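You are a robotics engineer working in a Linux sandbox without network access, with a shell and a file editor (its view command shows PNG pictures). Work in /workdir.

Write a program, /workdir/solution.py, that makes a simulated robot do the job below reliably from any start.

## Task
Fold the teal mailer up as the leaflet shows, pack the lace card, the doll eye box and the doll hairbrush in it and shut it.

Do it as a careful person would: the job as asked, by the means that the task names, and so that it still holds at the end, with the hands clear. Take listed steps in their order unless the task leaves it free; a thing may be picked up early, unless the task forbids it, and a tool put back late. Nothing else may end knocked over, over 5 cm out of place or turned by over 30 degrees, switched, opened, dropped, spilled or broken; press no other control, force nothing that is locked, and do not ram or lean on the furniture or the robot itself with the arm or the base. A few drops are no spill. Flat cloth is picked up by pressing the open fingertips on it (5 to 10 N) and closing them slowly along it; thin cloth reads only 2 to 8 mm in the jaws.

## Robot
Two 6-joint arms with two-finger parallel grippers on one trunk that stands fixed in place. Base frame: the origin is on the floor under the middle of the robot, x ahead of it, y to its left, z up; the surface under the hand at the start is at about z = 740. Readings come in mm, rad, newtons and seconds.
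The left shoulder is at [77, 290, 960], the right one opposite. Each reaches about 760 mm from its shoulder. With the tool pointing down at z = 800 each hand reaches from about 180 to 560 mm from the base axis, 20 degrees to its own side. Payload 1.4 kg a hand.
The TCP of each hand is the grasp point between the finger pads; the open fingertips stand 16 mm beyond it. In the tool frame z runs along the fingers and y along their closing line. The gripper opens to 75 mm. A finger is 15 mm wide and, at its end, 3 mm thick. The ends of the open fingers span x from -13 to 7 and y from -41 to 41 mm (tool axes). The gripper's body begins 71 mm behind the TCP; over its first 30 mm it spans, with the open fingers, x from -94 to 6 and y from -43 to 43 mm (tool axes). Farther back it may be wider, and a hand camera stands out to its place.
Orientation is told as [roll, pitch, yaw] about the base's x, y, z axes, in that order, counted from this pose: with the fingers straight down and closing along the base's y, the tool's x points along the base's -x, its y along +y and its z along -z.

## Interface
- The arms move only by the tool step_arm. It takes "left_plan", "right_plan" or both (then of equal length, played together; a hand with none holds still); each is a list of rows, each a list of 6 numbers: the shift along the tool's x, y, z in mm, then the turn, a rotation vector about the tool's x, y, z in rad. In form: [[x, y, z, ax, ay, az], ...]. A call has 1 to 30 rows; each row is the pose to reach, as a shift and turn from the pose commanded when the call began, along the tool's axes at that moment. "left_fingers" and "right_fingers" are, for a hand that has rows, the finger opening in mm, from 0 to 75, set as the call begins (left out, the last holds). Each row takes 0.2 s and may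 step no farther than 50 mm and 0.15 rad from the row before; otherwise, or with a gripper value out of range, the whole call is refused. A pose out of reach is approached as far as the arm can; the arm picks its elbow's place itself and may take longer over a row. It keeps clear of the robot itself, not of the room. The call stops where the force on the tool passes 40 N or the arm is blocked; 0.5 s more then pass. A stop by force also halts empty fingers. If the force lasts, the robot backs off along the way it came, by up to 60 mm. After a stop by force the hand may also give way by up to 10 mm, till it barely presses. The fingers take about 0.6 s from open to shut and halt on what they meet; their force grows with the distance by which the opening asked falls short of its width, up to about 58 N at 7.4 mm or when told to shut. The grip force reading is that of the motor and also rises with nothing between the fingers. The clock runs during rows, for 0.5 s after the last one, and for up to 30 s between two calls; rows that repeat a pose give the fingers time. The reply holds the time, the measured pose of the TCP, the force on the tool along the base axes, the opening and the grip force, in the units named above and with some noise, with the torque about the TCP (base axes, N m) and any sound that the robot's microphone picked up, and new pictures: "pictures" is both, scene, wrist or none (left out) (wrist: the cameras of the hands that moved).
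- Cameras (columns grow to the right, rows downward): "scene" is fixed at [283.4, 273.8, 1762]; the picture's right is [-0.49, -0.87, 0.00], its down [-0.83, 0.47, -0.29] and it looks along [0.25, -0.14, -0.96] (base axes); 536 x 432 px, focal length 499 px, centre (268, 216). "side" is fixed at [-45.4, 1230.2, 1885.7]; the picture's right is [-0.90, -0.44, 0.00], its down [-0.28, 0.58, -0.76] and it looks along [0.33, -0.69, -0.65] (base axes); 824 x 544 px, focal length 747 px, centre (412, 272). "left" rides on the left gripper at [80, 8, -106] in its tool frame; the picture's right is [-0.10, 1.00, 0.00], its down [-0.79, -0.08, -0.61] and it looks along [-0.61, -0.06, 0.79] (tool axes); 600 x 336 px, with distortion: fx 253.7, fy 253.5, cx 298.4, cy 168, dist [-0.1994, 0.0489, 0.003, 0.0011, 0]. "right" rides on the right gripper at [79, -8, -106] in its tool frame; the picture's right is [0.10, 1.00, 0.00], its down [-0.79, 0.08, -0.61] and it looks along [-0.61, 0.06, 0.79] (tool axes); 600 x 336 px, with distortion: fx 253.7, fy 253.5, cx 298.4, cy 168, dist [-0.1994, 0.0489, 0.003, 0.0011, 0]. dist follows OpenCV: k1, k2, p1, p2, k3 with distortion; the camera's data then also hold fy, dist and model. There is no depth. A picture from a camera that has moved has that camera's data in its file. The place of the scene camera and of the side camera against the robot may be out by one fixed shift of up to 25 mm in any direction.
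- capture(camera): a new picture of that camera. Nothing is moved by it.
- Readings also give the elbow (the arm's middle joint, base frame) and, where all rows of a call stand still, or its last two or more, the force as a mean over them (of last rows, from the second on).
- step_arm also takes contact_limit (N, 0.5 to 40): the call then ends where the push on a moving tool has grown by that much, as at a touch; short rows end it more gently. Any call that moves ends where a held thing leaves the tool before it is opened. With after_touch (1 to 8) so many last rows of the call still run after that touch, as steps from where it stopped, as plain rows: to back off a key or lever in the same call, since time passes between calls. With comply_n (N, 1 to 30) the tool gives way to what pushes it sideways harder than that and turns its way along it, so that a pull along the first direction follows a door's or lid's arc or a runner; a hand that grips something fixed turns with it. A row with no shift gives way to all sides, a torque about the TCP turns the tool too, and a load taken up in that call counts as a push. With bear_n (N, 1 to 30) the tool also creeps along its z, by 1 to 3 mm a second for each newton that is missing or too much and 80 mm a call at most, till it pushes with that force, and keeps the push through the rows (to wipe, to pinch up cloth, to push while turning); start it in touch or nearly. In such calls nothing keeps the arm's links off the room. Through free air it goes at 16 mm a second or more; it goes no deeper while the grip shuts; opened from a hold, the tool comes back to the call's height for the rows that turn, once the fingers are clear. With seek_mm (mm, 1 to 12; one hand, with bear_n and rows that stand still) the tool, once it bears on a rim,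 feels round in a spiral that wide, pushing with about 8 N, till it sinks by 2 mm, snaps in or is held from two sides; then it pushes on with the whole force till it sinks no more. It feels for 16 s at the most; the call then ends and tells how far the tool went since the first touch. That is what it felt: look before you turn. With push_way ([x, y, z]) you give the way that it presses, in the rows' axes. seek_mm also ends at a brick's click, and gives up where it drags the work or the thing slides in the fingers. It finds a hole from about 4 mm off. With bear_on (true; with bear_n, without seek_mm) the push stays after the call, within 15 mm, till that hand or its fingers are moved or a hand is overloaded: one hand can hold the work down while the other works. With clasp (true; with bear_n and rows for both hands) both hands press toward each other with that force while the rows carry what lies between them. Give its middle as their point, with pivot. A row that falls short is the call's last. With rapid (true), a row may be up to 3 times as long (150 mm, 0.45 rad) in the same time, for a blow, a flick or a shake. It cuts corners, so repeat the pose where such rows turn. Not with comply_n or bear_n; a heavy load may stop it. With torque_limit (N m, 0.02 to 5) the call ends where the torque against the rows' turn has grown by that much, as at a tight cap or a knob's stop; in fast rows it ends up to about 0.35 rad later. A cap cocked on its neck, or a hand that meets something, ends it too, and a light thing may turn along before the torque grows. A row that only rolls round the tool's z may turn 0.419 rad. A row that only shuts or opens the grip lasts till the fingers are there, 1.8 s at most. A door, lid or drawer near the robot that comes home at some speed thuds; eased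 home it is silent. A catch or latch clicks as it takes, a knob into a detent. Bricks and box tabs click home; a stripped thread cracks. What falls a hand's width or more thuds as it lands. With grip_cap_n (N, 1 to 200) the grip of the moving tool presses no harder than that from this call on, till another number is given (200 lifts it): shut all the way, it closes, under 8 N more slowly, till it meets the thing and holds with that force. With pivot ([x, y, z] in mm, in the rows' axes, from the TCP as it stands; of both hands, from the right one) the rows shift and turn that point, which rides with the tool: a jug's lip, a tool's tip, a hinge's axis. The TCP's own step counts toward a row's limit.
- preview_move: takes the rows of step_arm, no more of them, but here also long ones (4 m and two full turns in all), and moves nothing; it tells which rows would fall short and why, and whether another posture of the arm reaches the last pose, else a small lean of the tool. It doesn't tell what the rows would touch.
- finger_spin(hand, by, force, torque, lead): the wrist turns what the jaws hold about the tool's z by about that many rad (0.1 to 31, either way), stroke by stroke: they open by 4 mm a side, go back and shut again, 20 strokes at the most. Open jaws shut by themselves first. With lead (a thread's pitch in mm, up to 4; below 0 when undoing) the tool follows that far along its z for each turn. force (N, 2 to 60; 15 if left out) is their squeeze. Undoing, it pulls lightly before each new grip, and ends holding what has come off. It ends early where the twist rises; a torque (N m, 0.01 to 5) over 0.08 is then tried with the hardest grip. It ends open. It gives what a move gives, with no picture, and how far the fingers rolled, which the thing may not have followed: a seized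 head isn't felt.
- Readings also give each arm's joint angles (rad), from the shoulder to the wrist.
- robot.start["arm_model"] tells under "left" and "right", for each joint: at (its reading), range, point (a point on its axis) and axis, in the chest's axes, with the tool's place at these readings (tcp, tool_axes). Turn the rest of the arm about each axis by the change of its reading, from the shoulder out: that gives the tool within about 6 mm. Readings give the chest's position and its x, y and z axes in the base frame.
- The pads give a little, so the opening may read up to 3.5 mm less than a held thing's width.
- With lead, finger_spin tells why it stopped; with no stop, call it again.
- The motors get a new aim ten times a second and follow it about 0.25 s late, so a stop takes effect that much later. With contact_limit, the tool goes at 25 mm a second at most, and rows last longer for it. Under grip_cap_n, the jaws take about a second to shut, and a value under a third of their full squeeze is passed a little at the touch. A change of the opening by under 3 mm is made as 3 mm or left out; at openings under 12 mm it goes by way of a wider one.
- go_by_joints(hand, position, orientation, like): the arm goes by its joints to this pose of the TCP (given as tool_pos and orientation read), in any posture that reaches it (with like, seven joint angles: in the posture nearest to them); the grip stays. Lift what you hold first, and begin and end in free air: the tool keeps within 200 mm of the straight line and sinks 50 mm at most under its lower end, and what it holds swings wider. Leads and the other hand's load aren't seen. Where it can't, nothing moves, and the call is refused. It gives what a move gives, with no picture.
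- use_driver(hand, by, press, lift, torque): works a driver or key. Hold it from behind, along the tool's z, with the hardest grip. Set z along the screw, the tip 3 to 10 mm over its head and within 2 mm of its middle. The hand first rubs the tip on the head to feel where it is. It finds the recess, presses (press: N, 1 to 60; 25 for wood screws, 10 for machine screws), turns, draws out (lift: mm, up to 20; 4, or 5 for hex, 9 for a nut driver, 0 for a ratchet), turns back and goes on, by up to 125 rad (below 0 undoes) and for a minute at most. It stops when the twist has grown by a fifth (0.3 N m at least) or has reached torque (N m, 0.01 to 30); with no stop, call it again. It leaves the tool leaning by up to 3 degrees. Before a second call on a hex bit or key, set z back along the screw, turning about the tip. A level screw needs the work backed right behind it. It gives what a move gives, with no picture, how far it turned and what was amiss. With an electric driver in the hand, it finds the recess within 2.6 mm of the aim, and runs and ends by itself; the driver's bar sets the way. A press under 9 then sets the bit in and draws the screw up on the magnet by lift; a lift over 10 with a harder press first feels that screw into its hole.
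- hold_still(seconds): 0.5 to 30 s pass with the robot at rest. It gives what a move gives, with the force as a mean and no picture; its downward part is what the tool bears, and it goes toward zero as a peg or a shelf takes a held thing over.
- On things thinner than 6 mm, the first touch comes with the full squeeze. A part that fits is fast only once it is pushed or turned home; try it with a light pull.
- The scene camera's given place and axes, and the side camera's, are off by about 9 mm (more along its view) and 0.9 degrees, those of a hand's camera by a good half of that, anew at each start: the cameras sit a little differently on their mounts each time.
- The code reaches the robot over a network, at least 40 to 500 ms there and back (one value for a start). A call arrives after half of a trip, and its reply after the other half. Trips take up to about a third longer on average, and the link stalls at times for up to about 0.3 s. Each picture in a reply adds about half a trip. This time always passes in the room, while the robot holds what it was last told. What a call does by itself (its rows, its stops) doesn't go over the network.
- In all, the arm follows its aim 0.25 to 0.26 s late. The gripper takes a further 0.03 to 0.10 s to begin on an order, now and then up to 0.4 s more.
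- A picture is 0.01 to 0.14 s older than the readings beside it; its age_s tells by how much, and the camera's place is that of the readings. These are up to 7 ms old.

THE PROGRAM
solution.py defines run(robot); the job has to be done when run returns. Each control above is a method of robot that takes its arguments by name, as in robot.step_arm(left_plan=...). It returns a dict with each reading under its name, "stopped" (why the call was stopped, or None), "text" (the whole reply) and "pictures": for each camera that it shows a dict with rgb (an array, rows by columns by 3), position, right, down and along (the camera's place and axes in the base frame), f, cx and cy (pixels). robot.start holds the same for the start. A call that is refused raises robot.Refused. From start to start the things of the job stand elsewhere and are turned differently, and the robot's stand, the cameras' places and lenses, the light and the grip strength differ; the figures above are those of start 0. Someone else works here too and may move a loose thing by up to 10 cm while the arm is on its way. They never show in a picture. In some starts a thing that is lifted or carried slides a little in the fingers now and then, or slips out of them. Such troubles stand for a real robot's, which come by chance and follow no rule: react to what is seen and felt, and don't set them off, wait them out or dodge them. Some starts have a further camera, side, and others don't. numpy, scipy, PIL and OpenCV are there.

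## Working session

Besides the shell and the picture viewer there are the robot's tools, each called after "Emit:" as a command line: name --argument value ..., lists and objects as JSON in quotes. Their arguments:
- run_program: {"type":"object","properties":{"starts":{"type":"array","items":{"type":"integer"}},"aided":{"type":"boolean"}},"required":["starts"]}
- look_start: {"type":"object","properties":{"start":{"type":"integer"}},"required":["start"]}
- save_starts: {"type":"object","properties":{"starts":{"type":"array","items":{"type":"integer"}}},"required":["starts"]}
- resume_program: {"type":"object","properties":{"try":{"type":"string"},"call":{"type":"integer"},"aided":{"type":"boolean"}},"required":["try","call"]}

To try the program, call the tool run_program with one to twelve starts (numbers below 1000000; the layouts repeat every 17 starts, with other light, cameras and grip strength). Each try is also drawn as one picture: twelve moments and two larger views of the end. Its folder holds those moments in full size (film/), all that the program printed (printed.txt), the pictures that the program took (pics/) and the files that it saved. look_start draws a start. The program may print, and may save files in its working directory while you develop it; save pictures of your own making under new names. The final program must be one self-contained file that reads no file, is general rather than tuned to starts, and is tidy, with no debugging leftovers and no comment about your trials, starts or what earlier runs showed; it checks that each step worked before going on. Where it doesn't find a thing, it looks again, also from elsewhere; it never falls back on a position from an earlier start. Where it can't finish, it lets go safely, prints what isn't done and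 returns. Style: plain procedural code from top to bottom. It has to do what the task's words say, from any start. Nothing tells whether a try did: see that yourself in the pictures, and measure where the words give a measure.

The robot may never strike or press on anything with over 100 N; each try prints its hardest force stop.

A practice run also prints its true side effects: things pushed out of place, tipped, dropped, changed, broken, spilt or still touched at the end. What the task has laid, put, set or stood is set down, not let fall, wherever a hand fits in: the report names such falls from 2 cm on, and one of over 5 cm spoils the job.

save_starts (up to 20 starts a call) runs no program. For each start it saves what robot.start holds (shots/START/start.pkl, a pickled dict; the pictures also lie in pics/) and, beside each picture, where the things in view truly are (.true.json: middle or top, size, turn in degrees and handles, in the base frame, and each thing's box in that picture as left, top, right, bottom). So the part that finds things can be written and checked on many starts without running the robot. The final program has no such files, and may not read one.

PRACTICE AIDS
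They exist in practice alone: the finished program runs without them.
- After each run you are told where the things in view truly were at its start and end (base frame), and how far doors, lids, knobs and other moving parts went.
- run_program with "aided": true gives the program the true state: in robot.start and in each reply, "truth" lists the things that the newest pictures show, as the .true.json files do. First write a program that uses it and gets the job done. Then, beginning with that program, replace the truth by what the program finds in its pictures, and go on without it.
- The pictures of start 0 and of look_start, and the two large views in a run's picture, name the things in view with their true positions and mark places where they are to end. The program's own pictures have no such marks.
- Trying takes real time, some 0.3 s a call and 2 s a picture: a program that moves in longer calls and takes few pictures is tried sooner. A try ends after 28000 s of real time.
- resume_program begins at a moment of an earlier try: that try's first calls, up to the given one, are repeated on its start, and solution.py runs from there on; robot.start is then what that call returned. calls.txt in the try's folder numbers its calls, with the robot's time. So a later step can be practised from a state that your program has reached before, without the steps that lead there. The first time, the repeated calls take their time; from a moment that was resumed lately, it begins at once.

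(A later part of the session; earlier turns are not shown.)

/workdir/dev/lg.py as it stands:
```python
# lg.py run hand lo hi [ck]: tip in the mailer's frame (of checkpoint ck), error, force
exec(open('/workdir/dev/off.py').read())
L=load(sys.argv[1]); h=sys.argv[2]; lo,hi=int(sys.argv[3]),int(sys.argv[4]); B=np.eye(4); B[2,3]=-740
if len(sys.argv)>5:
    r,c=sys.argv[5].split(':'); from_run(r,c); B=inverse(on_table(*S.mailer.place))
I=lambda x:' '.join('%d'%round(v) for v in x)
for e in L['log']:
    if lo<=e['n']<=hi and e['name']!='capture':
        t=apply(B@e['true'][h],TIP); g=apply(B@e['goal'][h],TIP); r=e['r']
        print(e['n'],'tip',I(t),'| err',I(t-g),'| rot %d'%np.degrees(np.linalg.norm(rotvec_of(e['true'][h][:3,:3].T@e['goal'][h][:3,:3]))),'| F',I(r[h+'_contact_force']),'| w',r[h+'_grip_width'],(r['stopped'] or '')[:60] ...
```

Emit:
run_program --starts '[1,3,4,6,7,8]' --aided true

```text
start 1: the program ran to its end; ended at 1745 s after 732 calls; force stops 0; side effects: none; picture: runs/084_start1/film.png
truly, at the start (base frame, mm): teal mailer middle [345.0, 260.0, 741.0], turned -66.0 degrees; lace card middle [525.0, -63.0, 748.0], turned 119.0 degrees; teal mailer inside top [349.0, 262.0, 743.0], turned -66.0 degrees; doll eye box middle [437.0, -122.0, 748.0], turned 161.0 degrees; doll hairbrush middle [600.0, -67.0, 748.0], turned 96.0 degrees; pinned hair strip middle [285.0, -496.0, 756.0], turned 0.0 degrees; pinned hair strip middle [341.0, -496.0, 756.0], turned 0.0 degrees; teal mailer back wall middle [435.0, 300.0, 741.0], turned to -0.0 degrees (shut 90.0, open 0.0); pinned hair strip middle [397.0, -496.0, 756.0], turned 0.0 degrees; teal mailer front wall middle [256.0, 221.0, 741.0], turned to 0.0 degrees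 (shut 90.0, open 0.0); teal mailer right outer wall middle [399.0, 137.0, 741.0], turned to -0.0 degrees (shut 90.0, open 0.0); teal mailer right back ear middle [483.0, 187.0, 741.0], turned to 0.0 degrees (shut 90.0, open 0.0); teal mailer left outer wall middle [291.0, 384.0, 741.0], turned to 0.0 degrees (shut 90.0, open 0.0); pinned hair strip middle [453.0, -496.0, 756.0], turned 0.0 degrees; teal mailer right front ear middle [306.0, 109.0, 741.0], turned to -0.0 degrees (shut 90.0, open 0.0); teal mailer left back ear middle [384.0, 412.0, 741.0], turned to 0.0 degrees (shut 90.0, open 0.0)
truly, at the end (base frame, mm): teal mailer middle [375.0, 117.0, 742.0], turned -47.0 degrees; lace card middle [551.0, -118.0, 748.0], turned 142.0 degrees; teal mailer inside top [378.0, 120.0, 743.0], turned -47.0 degrees; doll eye box middle [234.0, -110.0, 748.0], turned -98.0 degrees; doll hairbrush middle [500.0, -344.0, 748.0], turned -64.0 degrees; teal mailer left back ear middle [362.0, 272.0, 742.0], turned to 0.0 degrees (shut 90.0, open 0.0); teal mailer right front ear middle [388.0, -39.0, 742.0], turned to 0.0 degrees (shut 90.0, open 0.0); teal mailer left outer wall middle [283.0, 215.0, 741.0], turned to -0.0 degrees (shut 90.0, open 0.0); teal mailer left wall top middle [256.0, 245.0, 742.0], turned to 0.2 degrees (shut 90.0, open 0.0); teal mailer front wall middle [304.0, 50.0, 742.0], turned to 0.0 degrees (shut 90.0, open 0.0); teal mailer left inner wall middle [229.0, 273.0, 742.0], turned to -0.0 degrees (shut 90.0, open 0.0); teal mailer left lid wing middle [439.0, 333.0, 742.0], turned to 0.0 degrees (shut 90.0, open 0.0); pinned hair strip middle [341.0, -208.0, 756.0], turned -180.0 degrees; pinned hair strip middle [285.0, -208.0, 756.0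], turned 180.0 degrees; pinned hair strip middle [397.0, -208.0, 756.0], turned -180.0 degrees; teal mailer right outer wall middle [467.0, 18.0, 742.0], turned to 0.0 degrees (shut 90.0, open 0.0)
truly, parts that move: teal mailer back wall turns from 90 (shut) to 0 (open) degrees: -0 at the start, -0 to -0 on the way, -0 at the end; teal mailer front wall turns from 90 (shut) to 0 (open) degrees: 0 at the start, 0 to 0 on the way, 0 at the end; teal mailer right outer wall turns from 90 (shut) to 0 (open) degrees: -0 at the start, -0 to -0 on the way, 0 at the end; teal mailer right back ear turns from 90 (shut) to 0 (open) degrees: 0 at the start, 0 to 0 on the way, 0 at the end; teal mailer left outer wall turns from 90 (shut) to 0 (open) degrees: 0 at the start, 0 to 0 on the way, -0 at the end; teal mailer right front ear turns from 90 (shut) to 0 (open) degrees: -0 at the start, -0 to -0 on the way, 0 at the end; teal mailer left back ear turns from 90 (shut) to 0 (open) degrees: 0 at the start, 0 to 0 on the way, 0 at the end; teal mailer left inner wall turns from 90 (shut) to 0 (open) degrees: 0 at the start, 0 to 0 on the way, -0 at the end
real 1076 cpu 450 sim 1744.9

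start 3: the program ran to its end; ended at 1598 s after 876 calls; force stops 0; side effects: none; picture: runs/084_start3/film.png
truly, at the start (base frame, mm): teal mailer middle [411.0, 272.0, 741.0], turned -114.0 degrees; lace card middle [502.0, -104.0, 748.0], turned -152.0 degrees; teal mailer inside top [414.0, 271.0, 743.0], turned -114.0 degrees; doll eye box middle [338.0, -16.0, 748.0], turned 75.0 degrees; doll hairbrush middle [656.0, -59.0, 748.0], turned -79.0 degrees; pinned hair strip middle [391.0, -496.0, 756.0], turned 0.0 degrees; pinned hair strip middle [335.0, -496.0, 756.0], turned 0.0 degrees; pinned hair strip middle [447.0, -496.0, 756.0], turned 0.0 degrees; pinned hair strip middle [503.0, -496.0, 756.0], turned 0.0 degrees; teal mailer right front ear middle [273.0, 200.0, 741.0], turned to -0.0 degrees (shut 90.0, open 0.0); teal mailer right outer wall middle [356.0, 149.0, 741.0], turned to -0.0 degrees (shut 90.0, open 0.0); teal mailer right wall top middle [340.0, 113.0, 741.0], turned to 0.0 degrees (shut 90.0, open 0.0); teal mailer right inner wall middle [324.0, 77.0, 741.0], turned to 0.0 degrees (shut 90.0, open 0.0); pinned hair strip middle [559.0, -496.0, 756.0], turned 0.0 degrees; teal mailer front wall middle [321.0, 312.0, 741.0], turned to 0.0 degrees (shut 90.0, open 0.0); teal mailer right back ear middle [449.0, 121.0, 741.0], turned to 0.0 degrees (shut 90.0, open 0.0)
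truly, at the end (base frame, mm): teal mailer middle [389.0, 118.0, 741.0], turned -91.0 degrees; lace card middle [530.0, -21.0, 748.0], turned -149.0 degrees; teal mailer inside top [393.0, 118.0, 743.0], turned -91.0 degrees; doll eye box middle [555.0, -345.0, 748.0], turned -40.0 degrees; doll hairbrush middle [591.0, -95.0, 748.0], turned -162.0 degrees; teal mailer left lid wing middle [448.0, 230.0, 875.0], turned to 23.1 degrees (shut 90.0, open 0.0); teal mailer right lid wing middle [456.0, 3.0, 874.0], turned to -1.0 degrees (shut 90.0, open 0.0); teal mailer left wall top middle [390.0, 214.0, 815.0], turned to 85.4 degrees (shut 90.0, open 0.0); teal mailer tuck flap middle [463.0, 118.0, 967.0], turned to -0.4 degrees (shut 90.0, open 0.0); teal mailer left front ear middle [357.0, 214.0, 776.0], turned to 89.6 degrees (shut 90.0, open 0.0); teal mailer left outer wall middle [390.0, 217.0, 778.0], turned to 89.6 degrees (shut 90.0, open 0.0); teal mailer left inner wall middle [390.0, 210.0, 779.0], turned to 94.1 degrees (shut 90.0, open 0.0); teal mailer right front ear middle [354.0, 22.0, 776.0], turned to 84.9 degrees (shut 90.0, open 0.0); teal mailer right inner wall middle [386.0, -87.0, 772.0], turned to 29.5 degrees (shut 90.0, open 0.0); teal mailer lid middle [457.0, 118.0, 874.0], turned to -1.6 degrees (shut 90.0, open 0.0); teal mailer right back ear middle [425.0, 11.0, 778.0], turned to 64.6 degrees (shut 90.0, open 0.0)
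truly, parts that move: teal mailer right front ear turns from 90 (shut) to 0 (open) degrees: -0 at the start, -18.7 to 166.8 on the way, 84.9 at the end; teal mailer right outer wall turns from 90 (shut) to 0 (open) degrees: -0 at the start, -0.1 to 26.3 on the way, 4.6 at the end; teal mailer right wall top turns from 90 (shut) to 0 (open) degrees: 0 at the start, -1.5 to 18.3 on the way, 5.8 at the end; teal mailer right inner wall turns from 90 (shut) to 0 (open) degrees: 0 at the start, 0 to 88 on the way, 29.5 at the end; teal mailer front wall turns from 90 (shut) to 0 (open) degrees: 0 at the start, 0 to 143.6 on the way, 91 at the end; teal mailer right back ear turns from 90 (shut) to 0 (open) degrees: 0 at the start, -6.7 to 161.7 on the way, 64.6 at the end; teal mailer left front ear turns from 90 (shut) to 0 (open) degrees: -0 at the start, -13.9 to 167.4 on the way, 89.6 at the end; teal mailer left outer wall turns from 90 (shut) to 0 (open) degrees: 0 at the start, -0.1 to 91.4 on the way, 89.6 at the end
real 894 cpu 109 sim 1597.4

start 4: the program ran to its end; ended at 1710 s after 925 calls; force stops 0; side effects: none; picture: runs/084_start4/film.png
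truly, at the start (base frame, mm): teal mailer middle [348.0, 66.0, 741.0], turned -96.0 degrees; lace card middle [428.0, -190.0, 748.0], turned 67.0 degrees; teal mailer inside top [352.0, 66.0, 743.0], turned -96.0 degrees; doll eye box middle [310.0, -267.0, 748.0], turned 141.0 degrees; doll hairbrush middle [561.0, -211.0, 748.0], turned -106.0 degrees; teal mailer right inner wall middle [326.0, -147.0, 741.0], turned to 0.0 degrees (shut 90.0, open 0.0); teal mailer right wall top middle [330.0, -108.0, 741.0], turned to 0.0 degrees (shut 90.0, open 0.0); teal mailer front wall middle [251.0, 77.0, 741.0], turned to 0.0 degrees (shut 90.0, open 0.0); teal mailer right outer wall middle [334.0, -68.0, 741.0], turned to 0.0 degrees (shut 90.0, open 0.0); teal mailer right front ear middle [239.0, -45.0, 741.0], turned to -0.0 degrees (shut 90.0, open 0.0); teal mailer left front ear middle [265.0, 199.0, 741.0], turned to -0.0 degrees (shut 90.0, open 0.0); pinned hair strip middle [335.0, -408.0, 756.0], turned 180.0 degrees; teal mailer right back ear middle [431.0, -66.0, 741.0], turned to 0.0 degrees (shut 90.0, open 0.0); pinned hair strip middle [391.0, -408.0, 756.0], turned -180.0 degrees; teal mailer left outer wall middle [363.0, 201.0, 741.0], turned to 0.0 degrees (shut 90.0, open 0.0); teal mailer back wall middle [446.0, 56.0, 741.0], turned to -0.0 degrees (shut 90.0, open 0.0)
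truly, at the end (base frame, mm): teal mailer middle [394.0, 87.0, 741.0], turned -96.0 degrees; lace card middle [405.0, 128.0, 751.0], turned -6.0 degrees; teal mailer inside top [398.0, 86.0, 743.0], turned -96.0 degrees; doll eye box middle [387.0, 40.0, 751.0], turned 173.0 degrees; doll hairbrush middle [391.0, 84.0, 751.0], turned 174.0 degrees; teal mailer right wall top middle [383.0, -8.0, 815.0], turned to 81.4 degrees (shut 90.0, open 0.0); teal mailer left wall top middle [404.0, 181.0, 815.0], turned to 86.0 degrees (shut 90.0, open 0.0); teal mailer right lid wing middle [386.0, 1.0, 785.0], turned to 91.2 degrees (shut 90.0, open 0.0); teal mailer right outer wall middle [383.0, -11.0, 778.0], turned to 89.7 degrees (shut 90.0, open 0.0); teal mailer right inner wall middle [384.0, -4.0, 780.0], turned to 98.0 degrees (shut 90.0, open 0.0); teal mailer right front ear middle [349.0, -4.0, 777.0], turned to 89.6 degrees (shut 90.0, open 0.0); teal mailer left front ear middle [371.0, 185.0, 777.0], turned to 89.6 degrees (shut 90.0, open 0.0); teal mailer left lid wing middle [405.0, 171.0, 785.0], turned to 93.9 degrees (shut 90.0, open 0.0); teal mailer left outer wall middle [405.0, 185.0, 778.0], turned to 89.6 degrees (shut 90.0, open 0.0); teal mailer left inner wall middle [404.0, 178.0, 779.0], turned to 93.4 degrees (shut 90.0, open 0.0); teal mailer right back ear middle [416.0, -11.0, 776.0], turned to 89.6 degrees (shut 90.0, open 0.0)
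truly, parts that move: teal mailer right inner wall turns from 90 (shut) to 0 (open) degrees: 0 at the start, 0 to 137.3 on the way, 98 at the end; teal mailer right wall top turns from 90 (shut) to 0 (open) degrees: 0 at the start, -0.5 to 85.2 on the way, 81.4 at the end; teal mailer front wall turns from 90 (shut) to 0 (open) degrees: 0 at the start, 0 to 144.1 on the way, 89.4 at the end; teal mailer right outer wall turns from 90 (shut) to 0 (open) degrees: 0 at the start, -0.1 to 90.4 on the way, 89.7 at the end; teal mailer right front ear turns from 90 (shut) to 0 (open) degrees: -0 at the start, -19.6 to 163.3 on the way, 89.6 at the end; teal mailer left front ear turns from 90 (shut) to 0 (open) degrees: -0 at the start, -16.5 to 164.9 on the way, 89.6 at the end; teal mailer right back ear turns from 90 (shut) to 0 (open) degrees: 0 at the start, -7 to 164.4 on the way, 89.6 at the end; teal mailer left outer wall turns from 90 (shut) to 0 (open) degrees: 0 at the start, -0.1 to 93.7 on the way, 89.6 at the end
real 903 cpu 73 sim 1710.0

start 6: the program ran to its end; ended at 1543 s after 806 calls; force stops 0; side effects: none; picture: runs/084_start6/film.png
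truly, at the start (base frame, mm): teal mailer middle [356.0, 173.0, 741.0], turned -100.0 degrees; lace card middle [530.0, -49.0, 748.0], turned 79.0 degrees; teal mailer inside top [360.0, 172.0, 743.0], turned -100.0 degrees; doll eye box middle [437.0, -75.0, 748.0], turned -10.0 degrees; doll hairbrush middle [514.0, -159.0, 748.0], turned 29.0 degrees; teal mailer front wall middle [259.0, 190.0, 741.0], turned to 0.0 degrees (shut 90.0, open 0.0); teal mailer left outer wall middle [379.0, 306.0, 741.0], turned to 0.0 degrees (shut 90.0, open 0.0); teal mailer left front ear middle [282.0, 311.0, 741.0], turned to -0.0 degrees (shut 90.0, open 0.0); pinned hair strip middle [285.0, -546.0, 756.0], turned 0.0 degrees; teal mailer left wall top middle [386.0, 345.0, 741.0], turned to 0.0 degrees (shut 90.0, open 0.0); teal mailer back wall middle [452.0, 156.0, 741.0], turned to -0.0 degrees (shut 90.0, open 0.0); pinned hair strip middle [341.0, -546.0, 756.0], turned 0.0 degrees; teal mailer left back ear middle [472.0, 277.0, 741.0], turned to 0.0 degrees (shut 90.0, open 0.0); teal mailer right front ear middle [239.0, 69.0, 741.0], turned to -0.0 degrees (shut 90.0, open 0.0); teal mailer left inner wall middle [393.0, 384.0, 741.0], turned to 0.0 degrees (shut 90.0, open 0.0); pinned hair strip middle [397.0, -546.0, 756.0], turned 0.0 degrees
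truly, at the end (base frame, mm): teal mailer middle [391.0, 76.0, 741.0], turned -91.0 degrees; lace card middle [396.0, 115.0, 751.0], turned 0.0 degrees; teal mailer inside top [395.0, 76.0, 743.0], turned -91.0 degrees; doll eye box middle [701.0, -153.0, 748.0], turned 21.0 degrees; doll hairbrush middle [514.0, -159.0, 748.0], turned 29.0 degrees; teal mailer left lid wing middle [447.0, 187.0, 875.0], turned to 22.5 degrees (shut 90.0, open 0.0); teal mailer right lid wing middle [454.0, -39.0, 875.0], turned to 0.0 degrees (shut 90.0, open 0.0); teal mailer right wall top middle [390.0, -19.0, 815.0], turned to 88.6 degrees (shut 90.0, open 0.0); teal mailer left wall top middle [393.0, 171.0, 815.0], turned to 86.9 degrees (shut 90.0, open 0.0); teal mailer tuck flap middle [459.0, 75.0, 967.0], turned to -0.1 degrees (shut 90.0, open 0.0); teal mailer right front ear middle [355.0, -18.0, 777.0], turned to 89.5 degrees (shut 90.0, open 0.0); teal mailer right outer wall middle [390.0, -22.0, 778.0], turned to 89.6 degrees (shut 90.0, open 0.0); teal mailer left front ear middle [359.0, 172.0, 777.0], turned to 89.5 degrees (shut 90.0, open 0.0); teal mailer right inner wall middle [390.0, -15.0, 779.0], turned to 90.8 degrees (shut 90.0, open 0.0); teal mailer left outer wall middle [393.0, 175.0, 778.0], turned to 89.6 degrees (shut 90.0, open 0.0); teal mailer lid middle [456.0, 75.0, 874.0], turned to -1.2 degrees (shut 90.0, open 0.0)
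truly, parts that move: teal mailer front wall turns from 90 (shut) to 0 (open) degrees: 0 at the start, 0 to 143.9 on the way, 89.3 at the end; teal mailer left outer wall turns from 90 (shut) to 0 (open) degrees: 0 at the start, -0.1 to 92.4 on the way, 89.6 at the end; teal mailer left front ear turns from 90 (shut) to 0 (open) degrees: -0 at the start, -14.2 to 162.1 on the way, 89.5 at the end; teal mailer left wall top turns from 90 (shut) to 0 (open) degrees: 0 at the start, -0.5 to 90.2 on the way, 86.9 at the end; teal mailer back wall turns from 90 (shut) to 0 (open) degrees: -0 at the start, -0.1 to 146.2 on the way, 89.2 at the end; teal mailer left back ear turns from 90 (shut) to 0 (open) degrees: 0 at the start, -20.6 to 165.4 on the way, 89.5 at the end; teal mailer right front ear turns from 90 (shut) to 0 (open) degrees: -0 at the start, -19.6 to 161.8 on the way, 89.5 at the end; teal mailer left inner wall turns from 90 (shut) to 0 (open) degrees: 0 at the start, 0 to 135.6 on the way, 92.5 at the end
real 808 cpu 118 sim 1543.0

start 7: the program ran to its end; ended at 2135 s after 1108 calls; force stops 0; side effects: none; picture: runs/084_start7/film.png
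truly, at the start (base frame, mm): teal mailer middle [402.0, 214.0, 741.0], turned -94.0 degrees; lace card middle [416.0, -129.0, 748.0], turned 164.0 degrees; teal mailer inside top [406.0, 214.0, 743.0], turned -94.0 degrees; doll eye box middle [659.0, 10.0, 748.0], turned 60.0 degrees; doll hairbrush middle [569.0, -65.0, 748.0], turned -63.0 degrees; pinned hair strip middle [335.0, -546.0, 756.0], turned 0.0 degrees; pinned hair strip middle [391.0, -546.0, 756.0], turned 0.0 degrees; teal mailer front wall middle [304.0, 220.0, 741.0], turned to 0.0 degrees (shut 90.0, open 0.0); pinned hair strip middle [447.0, -546.0, 756.0], turned 0.0 degrees; teal mailer right front ear middle [297.0, 98.0, 741.0], turned to -0.0 degrees (shut 90.0, open 0.0); pinned hair strip middle [503.0, -546.0, 756.0], turned 0.0 degrees; teal mailer right outer wall middle [393.0, 79.0, 741.0], turned to -0.0 degrees (shut 90.0, open 0.0); teal mailer left front ear middle [313.0, 342.0, 741.0], turned to -0.0 degrees (shut 90.0, open 0.0); teal mailer back wall middle [499.0, 207.0, 741.0], turned to -0.0 degrees (shut 90.0, open 0.0); teal mailer left outer wall middle [410.0, 349.0, 741.0], turned to 0.0 degrees (shut 90.0, open 0.0); teal mailer right wall top middle [390.0, 39.0, 741.0], turned to 0.0 degrees (shut 90.0, open 0.0)
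truly, at the end (base frame, mm): teal mailer middle [405.0, 88.0, 741.0], turned -97.0 degrees; lace card middle [413.0, 128.0, 751.0], turned 172.0 degrees; teal mailer inside top [409.0, 87.0, 743.0], turned -97.0 degrees; doll eye box middle [400.0, 41.0, 751.0], turned -7.0 degrees; doll hairbrush middle [405.0, 83.0, 751.0], turned -8.0 degrees; teal mailer right wall top middle [394.0, -7.0, 815.0], turned to 80.3 degrees (shut 90.0, open 0.0); teal mailer left wall top middle [416.0, 182.0, 815.0], turned to 79.8 degrees (shut 90.0, open 0.0); teal mailer right lid wing middle [397.0, 3.0, 785.0], turned to 93.5 degrees (shut 90.0, open 0.0); teal mailer right outer wall middle [394.0, -10.0, 778.0], turned to 89.7 degrees (shut 90.0, open 0.0); teal mailer left front ear middle [382.0, 186.0, 777.0], turned to 89.6 degrees (shut 90.0, open 0.0); teal mailer right inner wall middle [395.0, -3.0, 780.0], turned to 99.1 degrees (shut 90.0, open 0.0); teal mailer right front ear middle [360.0, -3.0, 777.0], turned to 89.6 degrees (shut 90.0, open 0.0); teal mailer left lid wing middle [416.0, 173.0, 785.0], turned to 92.6 degrees (shut 90.0, open 0.0); teal mailer left outer wall middle [416.0, 186.0, 778.0], turned to 89.7 degrees (shut 90.0, open 0.0); teal mailer left inner wall middle [416.0, 179.0, 780.0], turned to 99.5 degrees (shut 90.0, open 0.0); teal mailer right back ear middle [427.0, -10.0, 776.0], turned to 89.6 degrees (shut 90.0, open 0.0)
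truly, parts that move: teal mailer front wall turns from 90 (shut) to 0 (open) degrees: 0 at the start, 0 to 144.2 on the way, 89.3 at the end; teal mailer right front ear turns from 90 (shut) to 0 (open) degrees: -0 at the start, -20.3 to 168.1 on the way, 89.6 at the end; teal mailer right outer wall turns from 90 (shut) to 0 (open) degrees: -0 at the start, -0.1 to 90.4 on the way, 89.7 at the end; teal mailer left front ear turns from 90 (shut) to 0 (open) degrees: -0 at the start, -15.3 to 166.8 on the way, 89.6 at the end; teal mailer back wall turns from 90 (shut) to 0 (open) degrees: -0 at the start, -0 to 145.4 on the way, 91 at the end; teal mailer left outer wall turns from 90 (shut) to 0 (open) degrees: 0 at the start, -0.1 to 92.7 on the way, 89.7 at the end; teal mailer right wall top turns from 90 (shut) to 0 (open) degrees: 0 at the start, -0.6 to 85 on the way, 80.3 at the end; teal mailer left inner wall turns from 90 (shut) to 0 (open) degrees: 0 at the start, 0 to 134.2 on the way, 99.5 at the end
real 1122 cpu 121 sim 2134.7

start 8: the program ran to its end; ended at 1485 s after 870 calls; force stops 0; side effects: none; picture: runs/084_start8/film.png
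truly, at the start (base frame, mm): teal mailer middle [358.0, 182.0, 741.0], turned -101.0 degrees; lace card middle [587.0, -33.0, 748.0], turned 124.0 degrees; teal mailer inside top [362.0, 181.0, 743.0], turned -101.0 degrees; doll eye box middle [625.0, -129.0, 748.0], turned -101.0 degrees; doll hairbrush middle [439.0, -142.0, 748.0], turned 34.0 degrees; teal mailer front wall middle [262.0, 201.0, 741.0], turned to 0.0 degrees (shut 90.0, open 0.0); teal mailer left outer wall middle [385.0, 314.0, 741.0], turned to 0.0 degrees (shut 90.0, open 0.0); teal mailer back wall middle [454.0, 163.0, 741.0], turned to -0.0 degrees (shut 90.0, open 0.0); teal mailer left front ear middle [287.0, 321.0, 741.0], turned to -0.0 degrees (shut 90.0, open 0.0); teal mailer left wall top middle [392.0, 353.0, 741.0], turned to 0.0 degrees (shut 90.0, open 0.0); teal mailer left back ear middle [477.0, 283.0, 741.0], turned to 0.0 degrees (shut 90.0, open 0.0); teal mailer right outer wall middle [332.0, 50.0, 741.0], turned to 0.0 degrees (shut 90.0, open 0.0); teal mailer right front ear middle [239.0, 81.0, 741.0], turned to -0.0 degrees (shut 90.0, open 0.0); teal mailer right inner wall middle [316.0, -28.0, 741.0], turned to 0.0 degrees (shut 90.0, open 0.0); pinned hair strip middle [335.0, -258.0, 756.0], turned 180.0 degrees; teal mailer right back ear middle [429.0, 43.0, 741.0], turned to 0.0 degrees (shut 90.0, open 0.0)
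truly, at the end (base frame, mm): teal mailer middle [392.0, 109.0, 741.0], turned -90.0 degrees; lace card middle [592.0, -37.0, 748.0], turned -153.0 degrees; teal mailer inside top [396.0, 109.0, 743.0], turned -90.0 degrees; doll eye box middle [625.0, -129.0, 748.0], turned -101.0 degrees; doll hairbrush middle [519.0, -169.0, 748.0], turned 17.0 degrees; teal mailer left lid wing middle [449.0, 221.0, 875.0], turned to 24.5 degrees (shut 90.0, open 0.0); teal mailer right lid wing middle [462.0, -5.0, 874.0], turned to 0.0 degrees (shut 90.0, open 0.0); teal mailer left wall top middle [391.0, 204.0, 815.0], turned to 81.4 degrees (shut 90.0, open 0.0); teal mailer tuck flap middle [468.0, 110.0, 967.0], turned to -0.3 degrees (shut 90.0, open 0.0); teal mailer right front ear middle [354.0, 0.0, 777.0], turned to 58.8 degrees (shut 90.0, open 0.0); teal mailer left front ear middle [356.0, 204.0, 778.0], turned to 89.5 degrees (shut 90.0, open 0.0); teal mailer left outer wall middle [391.0, 208.0, 778.0], turned to 89.7 degrees (shut 90.0, open 0.0); teal mailer left inner wall middle [391.0, 201.0, 780.0], turned to 98.0 degrees (shut 90.0, open 0.0); teal mailer lid middle [461.0, 110.0, 874.0], turned to -1.5 degrees (shut 90.0, open 0.0); teal mailer right inner wall middle [393.0, -98.0, 769.0], turned to 25.3 degrees (shut 90.0, open 0.0); teal mailer left back ear middle [427.0, 205.0, 778.0], turned to 89.5 degrees (shut 90.0, open 0.0)
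truly, parts that move: teal mailer front wall turns from 90 (shut) to 0 (open) degrees: 0 at the start, 0 to 144.3 on the way, 88 at the end; teal mailer left outer wall turns from 90 (shut) to 0 (open) degrees: 0 at the start, -0.1 to 92.2 on the way, 89.7 at the end; teal mailer back wall turns from 90 (shut) to 0 (open) degrees: -0 at the start, -0.1 to 145.2 on the way, 87.5 at the end; teal mailer left front ear turns from 90 (shut) to 0 (open) degrees: -0 at the start, -15 to 167.2 on the way, 89.5 at the end; teal mailer left wall top turns from 90 (shut) to 0 (open) degrees: 0 at the start, -0.6 to 86.4 on the way, 81.4 at the end; teal mailer left back ear turns from 90 (shut) to 0 (open) degrees: 0 at the start, -17.9 to 169.5 on the way, 89.5 at the end; teal mailer right outer wall turns from 90 (shut) to 0 (open) degrees: 0 at the start, -0.1 to 22.6 on the way, 3.7 at the end; teal mailer right front ear turns from 90 (shut) to 0 (open) degrees: -0 at the start, -20.3 to 164.8 on the way, 58.8 at the end
real 788 cpu 92 sim 1484.7
```

```bash
cd /workdir; for s in 4 7; do echo == $s; cut -c1-190 runs/084_start$s/out.txt | grep -v "^  find"; done
```

```text
== 4
ready 23 station 472 -409 ck 97
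  pick[107] c0.0 p29 t0 w44 card:r71(-2 -1 1)
clear_way t216 (346 64 -6) off -2 -2 -0 s96  ck 124
slide_bla t254 (379 111 -2) off -1 -1 0 s92  ck 142
fold t291 (379 110 -2) off -1 -2 0 s92 Rinner=19/19 ck 163
fold t324 (374 108 -1) off -2 -3 -0 s91 front=14/15 ck 183
fold t361 (375 107 -1) off -1 -2 -0 s91 Linner=23/23 ck 204
fold t398 (374 106 -1) off -2 -3 -0 s91 Lwing=28/27 ck 225
fold t513 (353 98 4) off -1 -2 -0 s83 back=82/81 LBear=0/-7 RBear=-0/-7 lift_b~7 bend_b~9 ck 289
slide_bla t561 (388 116 2) off -1 -2 -0 s91 LBear=-0/-7 RBear=-1/-7 ck 309
fold t626 (394 114 0) off -2 -2 0 s93 front=80/79 LBear=-0/-7 RFear=-0/-6 RBear=-1/-7 rub_up~17 fold_f~6 ck 347
fold t689 (394 114 0) off -2 -2 0 s96 front=74/73 LBear=-1/-7 RFear=85/85 RBear=-1/-7 fold_e~8 ck 376
fold t747 (394 114 0) off -2 -2 0 s96 back=68/68 LBear=-1/-7 RBear=85/85 fold_e~7 ck 404
fold t806 (394 114 0) off -2 -2 0 s95 LFear=87/88 LBear=-1/-7 fold_e~9 ck 431
fold t864 (393 114 0) off -3 -2 0 s97 LBear=87/88 fold_e~4 ck 459
  SOUND 521 heard: click, click
fold t1009 (395 116 -0) off -2 -3 -0 s92 front=91/90 back=87/88 Louter=90/90 Ltop=90/89 Linner=90/90 raise_~5 pull_w~5 latch_~8 releas~16 ck 544
  SOUND 581 heard: click, click
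fold t1106 (397 117 -1) off -1 -3 -1 s92 RBear=84/90 Router=90/90 Rtop=97/85 Rinner=90/94 raise_~5 latch_~8 ck 597
slide_box t1147 (385 73 0) off -1 -3 0 s92 Rtop=97/84 Rinner=89/96 ck 622
  pick[631] c0.0 p29 t0 w44 card:r69(-3 -1 -1)
pack t1212 (385 75 -1) off -1 -2 0 s94 Rtop=97/84 Rinner=89/96 ck 648
  pick[658] c0.0 p29 t180 w40  box:r75(-3 -2 0)
pack t1274 (384 71 0) off -1 -3 0 s93 RBear=84/90 Rtop=98/84 Rinner=88/96 ck 674
  pick[681] c0.0 p29 t180 w14 rush:r88(-2 0 -1)
pack t1336 (389 72 0) off -2 -3 0 s93 Rtop=98/84 Rinner=88/96 ck 701
hold_for_ t1363 (395 85 -6) off -2 -3 -0 s92 Rtop=98/84 Rinner=88/97 ck -
fold t1432 (396 85 -6) off -1 -3 -0 s93 Lwing=95/95 Rtop=99/82 Rinner=87/97 fold_w~5 ck 758
hold_for_ t1461 (397 85 -6) off -1 -1 0 s90 Rtop=99/82 ck -
fold t1526 (399 84 -5) off -1 -3 -0 s95 Rwing=92/91 Rtop=99/82 Rinner=87/97 fold_w~6 ck 817
hold_for_ t1551 (394 86 -6) off -1 -1 0 s92 Rtop=99/82 ck -
fold t1615 (394 85 -6) off -1 -3 0 s95 tuck=63/62 Ltop=91/86 Rtop=99/82 Rinner=87/98 bend_t~7 ck 870
shut_lid t1683 (392 84 -6) off -2 -3 -0 s98 lid=78/78 tuck=100/100 Ltop=91/86 Rtop=100/81 Rinner=86/98 lead_c~8 ck 908
fold t1706 (392 84 -6) off -2 -3 -0 s99 lid=85 Ltop=92/86 Rtop=100/81 Rinner=86/98 press_~5 ck 925
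real 903 cpu 73 sim 1710.0
== 7
ready 24 station 463 -256 ck 97
  pick[106] c0.0 p29 t180 w44 card:r68(-12 -1 -1)
clear_way t217 (388 213 -4) off -14 -1 0 s99  ck 120
  pick[134] c1.5 p29 t15 w13 rush:r90(-10 -1 -1)
clear_way t281 (387 213 -4) off -15 -1 0 s99  ck 148
  pick[154] c2.9 p44 t0 w41  box:r81(-12 1 -4)
clear_way t327 (387 213 -4) off -15 -1 0 s99  ck 168
slide_bla t368 (381 125 1) off -14 -0 -0 s97  ck 186
slide_bla t399 (378 108 -0) off -14 -1 -0 s99  ck 204
fold t436 (377 107 -0) off -15 -1 -0 s100 Rinner=18/18 ck 225
fold t469 (377 107 -0) off -14 -1 -0 s98 front=17/16 ck 246
fold t503 (377 107 -0) off -14 -0 -0 s98 Linner=22/22 ck 264
fold t541 (376 105 -0) off -14 -0 -0 s98 Lwing=21/20 ck 285
fold t658 (367 88 1) off -14 0 -0 s94 back=18/19 lift_b~10 bend_b~18 ck 349
slide_bla t690 (378 116 -0) off -15 -0 -0 s96  ck 367
fold t803 (362 112 5) off -13 -0 0 s88 back=82/82 LBear=0/-7 Lwing=34/34 RBear=0/-7 lift_b~5 bend_b~9 ck 431
slide_bla t856 (390 116 2) off -14 -0 -0 s96 LBear=-0/-7 RBear=-0/-7 ck 451
fold t923 (392 116 1) off -14 -0 -0 s94 front=81/80 LBear=-0/-7 RFear=-0/-7 RBear=-1/-7 rub_up~8 fold_f~7 ck 489
fold t986 (392 116 1) off -14 -0 -0 s96 LBear=-1/-7 RFear=87/88 RBear=-1/-7 fold_e~7 ck 518
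fold t1044 (392 116 1) off -14 -0 -0 s97 back=69/69 LBear=-1/-7 RBear=89/87 fold_e~6 ck 546
fold t1103 (392 116 1) off -14 -0 -0 s96 LFear=87/89 LBear=-1/-7 fold_e~8 ck 573
fold t1161 (392 116 1) off -14 -0 -0 s98 LBear=85/86 fold_e~5 ck 601
  SOUND 663 heard: click, click
fold t1306 (392 116 0) off -15 -1 0 s93 front=92/90 back=87/88 Lwing=26/26 Louter=90/90 Ltop=90/85 Linner=90/94 raise_~5 pull_w~5 latch_~6 releas~22 ck 686
  SOUND 732 heard: click, click
fold t1423 (393 117 -0) off -15 -1 -0 s93 Ltop=90/85 Router=91/90 Rtop=91/84 Rinner=90/95 raise_~5 latch_~8 ck 747
slide_box t1462 (387 71 -0) off -14 -1 -0 s93 Ltop=91/85 Rtop=92/83 Rinner=90/96 ck 769
  pick[782] c0.0 p29 t0 w44 card:r24(15 -19 71) card:r78(-13 1 -1) card:r67(-14 1 1)
pack t1534 (387 74 -2) off -14 -1 0 s95 LBear=84/90 Ltop=90/85 RBear=84/90 Rtop=92/83 Rinner=90/96 ck 800
  pick[814] c0.0 p29 t180 w40  box:r86(-11 3 -1)  box:r81(-14 2 1)
pack t1623 (385 72 0) off -14 -1 0 s94 Ltop=91/85 RBear=84/90 Rtop=93/83 Rinner=90/96 ck 833
  pick[841] c4.6 p0 t-15 w13 rush:r89(-8 2 0)
pack t1686 (385 72 0) off -14 -1 0 s94 Ltop=91/85 RBear=84/90 Rtop=93/83 Rinner=90/96 ck 858
  pick[867] c0.0 p29 t0 w14 rush:r86(-13 0 -1)
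pack t1751 (385 73 -0) off -14 -1 -0 s93 Ltop=91/85 Rtop=94/83 Rinner=90/96 ck 884
hold_for_ t1776 (394 83 -6) off -14 -2 -0 TILT1 s96 Rtop=94/82 Rinner=90/98 ck -
fold t1845 (394 81 -6) off -14 -0 -0 s94 Lwing=93/93 Ltop=91/84 Rtop=95/81 Rinner=90/98 fold_w~5 ck 939
hold_for_ t1875 (395 85 -6) off -13 1 -0 s92 LBear=84/90 Ltop=91/84 Linner=90/96 Rtop=96/81 ck -
fold t1943 (395 85 -6) off -14 0 0 s95 Ltop=91/82 Linner=90/97 Rwing=95/94 Rtop=96/81 Rinner=90/99 fold_w~6 ck 998
hold_for_ t1972 (394 88 -6) off -13 1 0 s93 Ltop=91/81 Linner=90/99 Rtop=96/81 ck -
fold t2040 (393 87 -6) off -14 -1 0 s95 tuck=68/68 Ltop=91/80 Linner=90/100 Rtop=96/80 Rinner=90/99 bend_t~6 ck 1053
shut_lid t2107 (391 86 -7) off -14 -2 0 s99 lid=83/82 tuck=100/97 Ltop=91/80 Linner=90/100 Rtop=97/80 Rinner=90/99 lead_c~6 ck 1091
fold t2131 (391 87 -7) off -14 -1 0 s99 lid=85 Ltop=92/80 Linner=90/100 Rtop=97/80 Rinner=89/99 press_~4 ck 1108
real 1122 cpu 121 sim 2134.7
```

```bash
cd /workdir && for s in 3 8; do echo == $s; cut -c1-170 runs/084_start$s/out.txt | grep -v "^  find"; done
```

```text
== 3
ready 24 station 481 -205 ck 97
  pick[107] c0.0 p29 t0 w40  box:r72(6 -3 0)
clear_way t206 (416 270 -24) off 5 -2 0 s100  ck 121
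slide_bla t242 (393 131 -19) off 4 -3 -0 s95  ck 135
  pick[141] c0.0 p29 t0 w44 card:r73(6 -1 0)
clear_way t286 (393 131 -19) off 4 -3 -0 s94  ck 158
  pick[164] c8.4 p36 t150 w13 rush:r75(5 6 0)
clear_way t330 (394 132 -19) off 5 -2 0 s94  ck 177
slide_bla t366 (378 114 -3) off 4 -3 -0 s92  ck 195
slide_bla t395 (380 113 0) off 5 -2 0 s92  ck 213
fold t427 (380 114 0) off 5 -2 0 s92 Rinner=16/16 ck 232
fold t457 (379 114 0) off 4 -2 0 s92 front=16/17 ck 253
fold t492 (379 115 0) off 4 -2 0 s92 Linner=22/22 ck 274
fold t526 (379 114 0) off 5 -3 0 s92 Lwing=28/27 ck 295
fold t633 (360 108 4) off 4 -2 -0 s80,80,81 back=82/81 LBear=0/-7 RBear=-0/-7 lift_b~8 bend_b~8 ck 359
  pick[365] c0.0 p29 t180 w44 card:r75(7 -2 -1)
clear_way t681 (360 108 4) off 4 -2 -0 s86 LBear=-0/-7 RBear=-0/-7 ck 379
slide_bla t731 (396 116 0) off 4 -3 0 s96 LBear=-0/-7 RBear=-1/-7 ck 399
slide_bla t772 (388 117 0) off 4 -2 0 s91 LBear=-0/-7 RBear=-1/-7 ck 419
fold t831 (389 117 -0) off 4 -2 -0 s95 front=80/79 LBear=-1/-7 RBear=-1/-7 rub_up~11 fold_f~5 ck 456
fold t889 (390 117 -0) off 5 -2 -0 s94 LBear=-1/-7 RFear=85/86 RBear=-1/-7 fold_e~7 ck 484
fold t944 (390 117 -0) off 5 -2 -0 s96 back=71/72 LBear=-1/-7 RBear=82/83 fold_e~5 ck 512
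fold t1002 (390 117 -0) off 5 -2 -0 s95 LFear=86/87 LBear=-1/-6 fold_e~9 ck 539
fold t1056 (389 117 -0) off 4 -2 -0 s96 LBear=85/86 fold_e~4 ck 567
  SOUND 634 heard: click, click
fold t1200 (387 139 4) off 4 -2 0 s91 front=91/90 back=87/88 LBear=84/90 Louter=91/90 Ltop=91/89 Linner=90/90 RFear=85/74 RBear=82/69 raise_~5 pull_w~4 latch_~7 releas~15
slide_box t1234 (391 115 -0) off 5 -2 -0 s92 LBear=83/90 RFear=84/74 RBear=82/69 ck 678
  at 691 ['fold_side', 'raise_side', 'lead_side', 'guide', 'guide'] Backing off: the right fingers are held up
fold t1282 (426 128 -18) off 5 -2 -0 s93 RFear=83/77 RBear=81/72 Router=6/6 Rinner=29/26 raise_~20 ck 703
slide_box t1317 (390 116 -0) off 4 -2 -0 s91 LFear=84/90 LBear=84/90 RFear=82/77 RBear=81/72 ck 725
fold t1431 (391 115 -0) off 4 -3 -0 s92 Ltop=91/86 RBear=81/65 Router=6/6 Rinner=42/44 raise_~9 latch_~14 ck 790
STOPPED 795 stopped in row 27 (right hand): the arm was blocked; the commanded pose is now the measured one
  at 795 ['fold_side', 'raise_side_again', 'travel', 'send'] Backing off: stopped in row 27 (right hand): the arm was blocked; the commanded pose is now the measured one
STOPPED 799 stopped in row 5 (right hand): the arm was blocked (hand on something outside); the commanded pose is now the measured one
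Backing off: stopped in row 5 (right hand): the arm was blocked (hand on something outside); the commanded pose is now the measured one
fold t1477 (392 116 -0) off 5 -2 -0 s93 Ltop=91/86 RBear=81/65 Router=4/4 Rtop=-5/4 Rinner=32/20 ck 811
fold t1592 (393 116 -1) off 4 -2 0 s91 Ltop=91/85 RBear=81/65 Router=1/5 Rtop=5/6 Rinner=49/30 raise_~5 latch_~15 ck 876
  at 876 ['do_job', 'fold'] Backing off: the mailer's right outer would not fold
Not finished: the mailer's right outer would not fold
real 894 cpu 109 sim 1597.4
== 8
ready 23 station 475 -250 ck 97
  pick[106] c0.0 p29 t0 w14 rush:r84(0 6 0)
clear_way t191 (356 187 -11) off -2 5 0 s93  ck 120
  pick[131] c3.9 p40 t195 w48 card:r72(-1 8 0)
clear_way t248 (356 188 -11) off -2 6 0 s94  ck 148
slide_bla t284 (378 114 -0) off -2 6 1 s93  ck 166
fold t317 (378 114 -0) off -2 6 1 s94 Rinner=13/14 ck 187
fold t347 (379 113 -1) off -2 5 0 s94 front=15/15 ck 208
fold t380 (379 113 -1) off -2 6 0 s94 Linner=20/22 ck 229
fold t414 (377 110 -0) off -2 6 1 s94 Lwing=25/24 ck 250
fold t518 (351 101 6) off -2 5 0 s83 back=79/79 LBear=0/-6 RBear=-0/-6 lift_b~5 bend_b~9 ck 314
slide_bla t539 (382 117 12) off -2 5 1 s93 LBear=-0/-6 RBear=-0/-6 ck 327
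  pick[335] c0.0 p29 t0 w44 card:r59(-2 7 -1)
clear_way t588 (380 118 10) off -2 6 0 s93 LBear=-0/-6 ck 352
slide_bla t621 (387 118 1) off -2 7 -0 s97 LBear=-1/-6 ck 370
  at 389 ['fold_front_wall', 'rub_up', 'guide', 'guide'] Backing off: the left fingers are held up
fold t670 (396 114 1) off -2 6 -0 s98 front=25/26 rub_up~25 ck 400
slide_bla t698 (386 118 1) off -2 6 -0 s97  ck 418
fold t757 (387 118 0) off -3 6 0 s95 front=80/79 RFear=-1/-6 rub_up~7 fold_f~5 ck 454
fold t814 (387 118 0) off -3 6 0 s97 RFear=85/86 fold_e~7 ck 482
fold t868 (387 118 0) off -3 6 0 s97 RBear=85/82 fold_e~6 ck 511
fold t922 (387 118 0) off -3 6 0 s96 LFear=89/87 fold_e~8 ck 538
fold t975 (387 118 0) off -3 6 0 s95 LBear=90/87 fold_e~7 ck 566
  SOUND 635 heard: click, click
fold t1116 (385 141 5) off -2 5 1 s88 front=92/90 back=87/88 Louter=91/90 Ltop=90/86 Linner=90/94 RFear=83/73 RBear=85/65 raise_~5 pull_w~4 latch_~6 releas~15 ck 655
slide_box t1152 (392 116 1) off -3 5 1 s93 Ltop=90/84 RFear=82/73 RBear=84/65 ck 679
  at 692 ['fold_side', 'raise_side', 'lead_side', 'guide', 'guide'] Backing off: the right fingers are held up
fold t1199 (430 144 -17) off -2 6 0 s94 Ltop=90/84 Linner=90/96 RBear=81/68 Router=5/5 Rtop=1/8 Rinner=30/25 raise_~22 ck 704
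slide_box t1235 (387 114 0) off -2 4 0 s85 LFear=84/90 Ltop=90/82 Linner=90/97 RBear=81/68 Rinner=31/25 ck 729
fold t1343 (388 115 1) off -2 6 1 s86 LFear=84/90 Ltop=90/82 Linner=90/98 RFear=78/59 RBear=80/64 Router=8/4 Rinner=18/25 raise_~6 latch_~9 ck 793
fold t1454 (389 114 1) off -2 5 1 s88 LFear=84/90 Ltop=90/81 Linner=90/98 RFear=78/59 RBear=80/64 Router=-1/4 Rtop=10/7 Rinner=53/25 raise_~6 latch_~12 ck 857
  at 861 ['fold_side', 'raise_side_again', 'travel'] Backing off: the right hand cannot reach [ 381. -128.  759.]
fold t1480 (390 114 1) off -2 5 1 s88 LFear=84/90 Ltop=90/81 Linner=90/98 RFear=78/59 Router=-0 Rinner=50/25 ck 870
  at 870 ['do_job', 'fold'] Backing off: the mailer's right outer would not fold
Not finished: the mailer's right outer would not fold
real 788 cpu 92 sim 1484.7
```

```bash
cd /workdir && python3 dev/lg.py 84.3 left 610 646 84.3:567 | cut -c1-130; python3 dev/lg.py 84.3 right 596 650 84.3:567 | cut -c1-70 | awk 'NR%3==0'
```

```text
610 tip 10 78 36 | err -2 0 -1 | rot 0 | F -1 1 2 | w 45.0  
611 tip 11 77 27 | err -3 -2 -3 | rot 1 | F -4 2 3 | w 45.0  
612 tip 12 77 22 | err -2 -4 -3 | rot 0 | F 0 -2 3 | w 45.0  
613 tip 13 93 19 | err -1 -1 -1 | rot 0 | F 0 0 0 | w 14.3 stopped in row 5 (left hand): the held thing left the tool;  
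614 tip 12 93 18 | err -2 -1 -2 | rot 0 | F 0 -1 5 | w 14.0  
615 tip 12 94 15 | err -2 -1 -3 | rot 0 | F -3 0 7 | w 13.8  
616 tip 12 96 14 | err -2 1 -1 | rot 0 | F 1 1 14 | w 8.6  
617 tip 11 96 14 | err -3 2 -1 | rot 0 | F -3 2 21 | w 8.6  
618 tip 11 96 13 | err -3 2 0 | rot 0 | F -4 3 24 | w 8.6  
619 tip 10 96 11 | err -4 2 -2 | rot 0 | F -2 1 26 | w 8.6  
620 tip 7 98 9 | err -7 3 -3 | rot 1 | F -1 2 30 | w 8.6  
621 tip 9 97 10 | err -5 2 -1 | rot 1 | F -4 2 31 | w 8.6  
622 tip 12 94 13 | err -2 -1 2 | rot 0 | F -4 1 23 | w 14.8  
623 tip 12 94 13 | err -2 0 0 | rot 0 | F -6 0 20 | w 13.0  
624 tip 12 94 13 | err -2 0 0 | rot 0 | F -1 0 21 | w 13.0  
625 tip 12 96 13 | err -2 1 0 | rot 0 | F -4 0 22 | w 10.1  
626 tip 12 95 13 | err -2 1 0 | rot 0 | F -1 0 22 | w 10.1  
627 tip 12 95 13 | err -2 1 0 | rot 0 | F -3 2 24 | w 10.1  
628 tip 10 97 12 | err -4 2 -1 | rot 0 | F -1 2 26 | w 10.1  
629 tip 10 96 9 | err -4 2 -2 | rot 1 | F -4 2 28 | w 10.1  
630 tip 7 98 8 | err -7 3 -3 | rot 1 | F -1 0 31 | w 10.1  
631 tip 13 95 13 | err -1 0 2 | rot 0 | F -4 0 13 | w 15.1  
632 tip 14 97 14 | err 0 2 0 | rot 0 | F 0 0 10 | w 9.1  
633 tip 12 96 13 | err -2 1 -1 | rot 0 | F 0 2 19 | w 9.1  
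634 tip 12 96 12 | err -2 2 -1 | rot 0 | F -5 2 23 | w 9.4  CLICKCLICK
635 tip 11 94 10 | err -3 -1 -2 | rot 0 | F -1 1 26 | w 15.3  
636 tip 10 94 7 | err -4 0 -4 | rot 1 | F -5 -1 27 | w 15.1  
637 tip 9 96 12 | err -5 1 -2 | rot 1 | F 1 -1 -2 | w 15.3  
638 tip 14 95 16 | err 0 0 0 | rot 0 | F 0 0 -2 | w 26.3  
639 tip -21 95 94 | err 1 0 2 | rot 0 | F 1 1 -2 | w 26.3  
640 tip -21 95 94 | err 1 0 2 | rot 0 | F 0 2 -2 | w 26.3  
641 tip -21 95 94 | err 1 0 2 | rot 0 | F 0 0 -3 | w 26.3  
642 tip -21 95 94 | err 1 0 2 | rot 0 | F 0 1 -3 | w 26.3  
643 tip -20 95 94 | err 2 0 2 | rot 0 | F -1 1 -2 | w 26.3  
644 tip -20 95 94 | err 2 0 2 | rot 0 | F 1 0 -2 | w 26.3  
645 tip -20 94 94 | err 2 0 2 | rot 0 | F 2 0 -2 | w 26.3  
646 tip -28 144 155 | err 12 -16 -75 | rot 51 | F -6 0 -2 | w 26.3  
598 tip -2 -96 73 | err -2 -1 1 | rot 0 | F -3 -2 6 | w 67.1  
601 tip -1 -97 69 | err -1 -2 0 | rot 0 | F 0 1 13 | w 54.1  
604 tip -1 -98 66 | err -1 -3 -1 | rot 0 | F 0 0 16 | w 42.1  
607 tip -1 -99 64 | err -1 -4 -1 | rot 0 | F 2 2 15 | w 34.6  
610 tip -1 -99 64 | err -1 -4 -1 | rot 0 | F 1 -1 15 | w 34.6  
613 tip 0 -101 65 | err 0 -6 1 | rot 1 | F 0 0 4 | w 35.4 stopped in r
616 tip -2 -99 63 | err -2 -4 -1 | rot 0 | F -2 -2 15 | w 34.6  
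619 tip -1 -99 63 | err -1 -4 -1 | rot 0 | F -2 -2 14 | w 34.6  
622 tip -1 -99 63 | err -1 -4 -1 | rot 0 | F -3 -2 15 | w 34.6  
625 tip -1 -99 63 | err -1 -4 -1 | rot 0 | F -2 -1 15 | w 34.6  
628 tip -1 -99 63 | err -1 -4 -1 | rot 0 | F -2 -3 15 | w 34.6  
631 tip -1 -100 63 | err -1 -5 -1 | rot 0 | F -2 -3 15 | w 34.6  
634 tip 0 -101 63 | err 0 -6 -2 | rot 0 | F -3 -2 14 | w 34.6  CLICKCL
637 tip -1 -102 63 | err -1 -7 -2 | rot 0 | F -2 -2 14 | w 34.3  
640 tip 7 -81 64 | err 7 14 1 | rot 2 | F -1 -2 10 | w 34.8  
643 tip 6 -82 64 | err 6 2 0 | rot 1 | F -2 -5 8 | w 35.1  
646 tip 7 -81 102 | err 1 1 -2 | rot 0 | F 2 1 -1 | w 35.4  
649 tip -13 -122 172 | err 27 38 -58 | rot 8 | F -1 0 0 | w 35.4  
```

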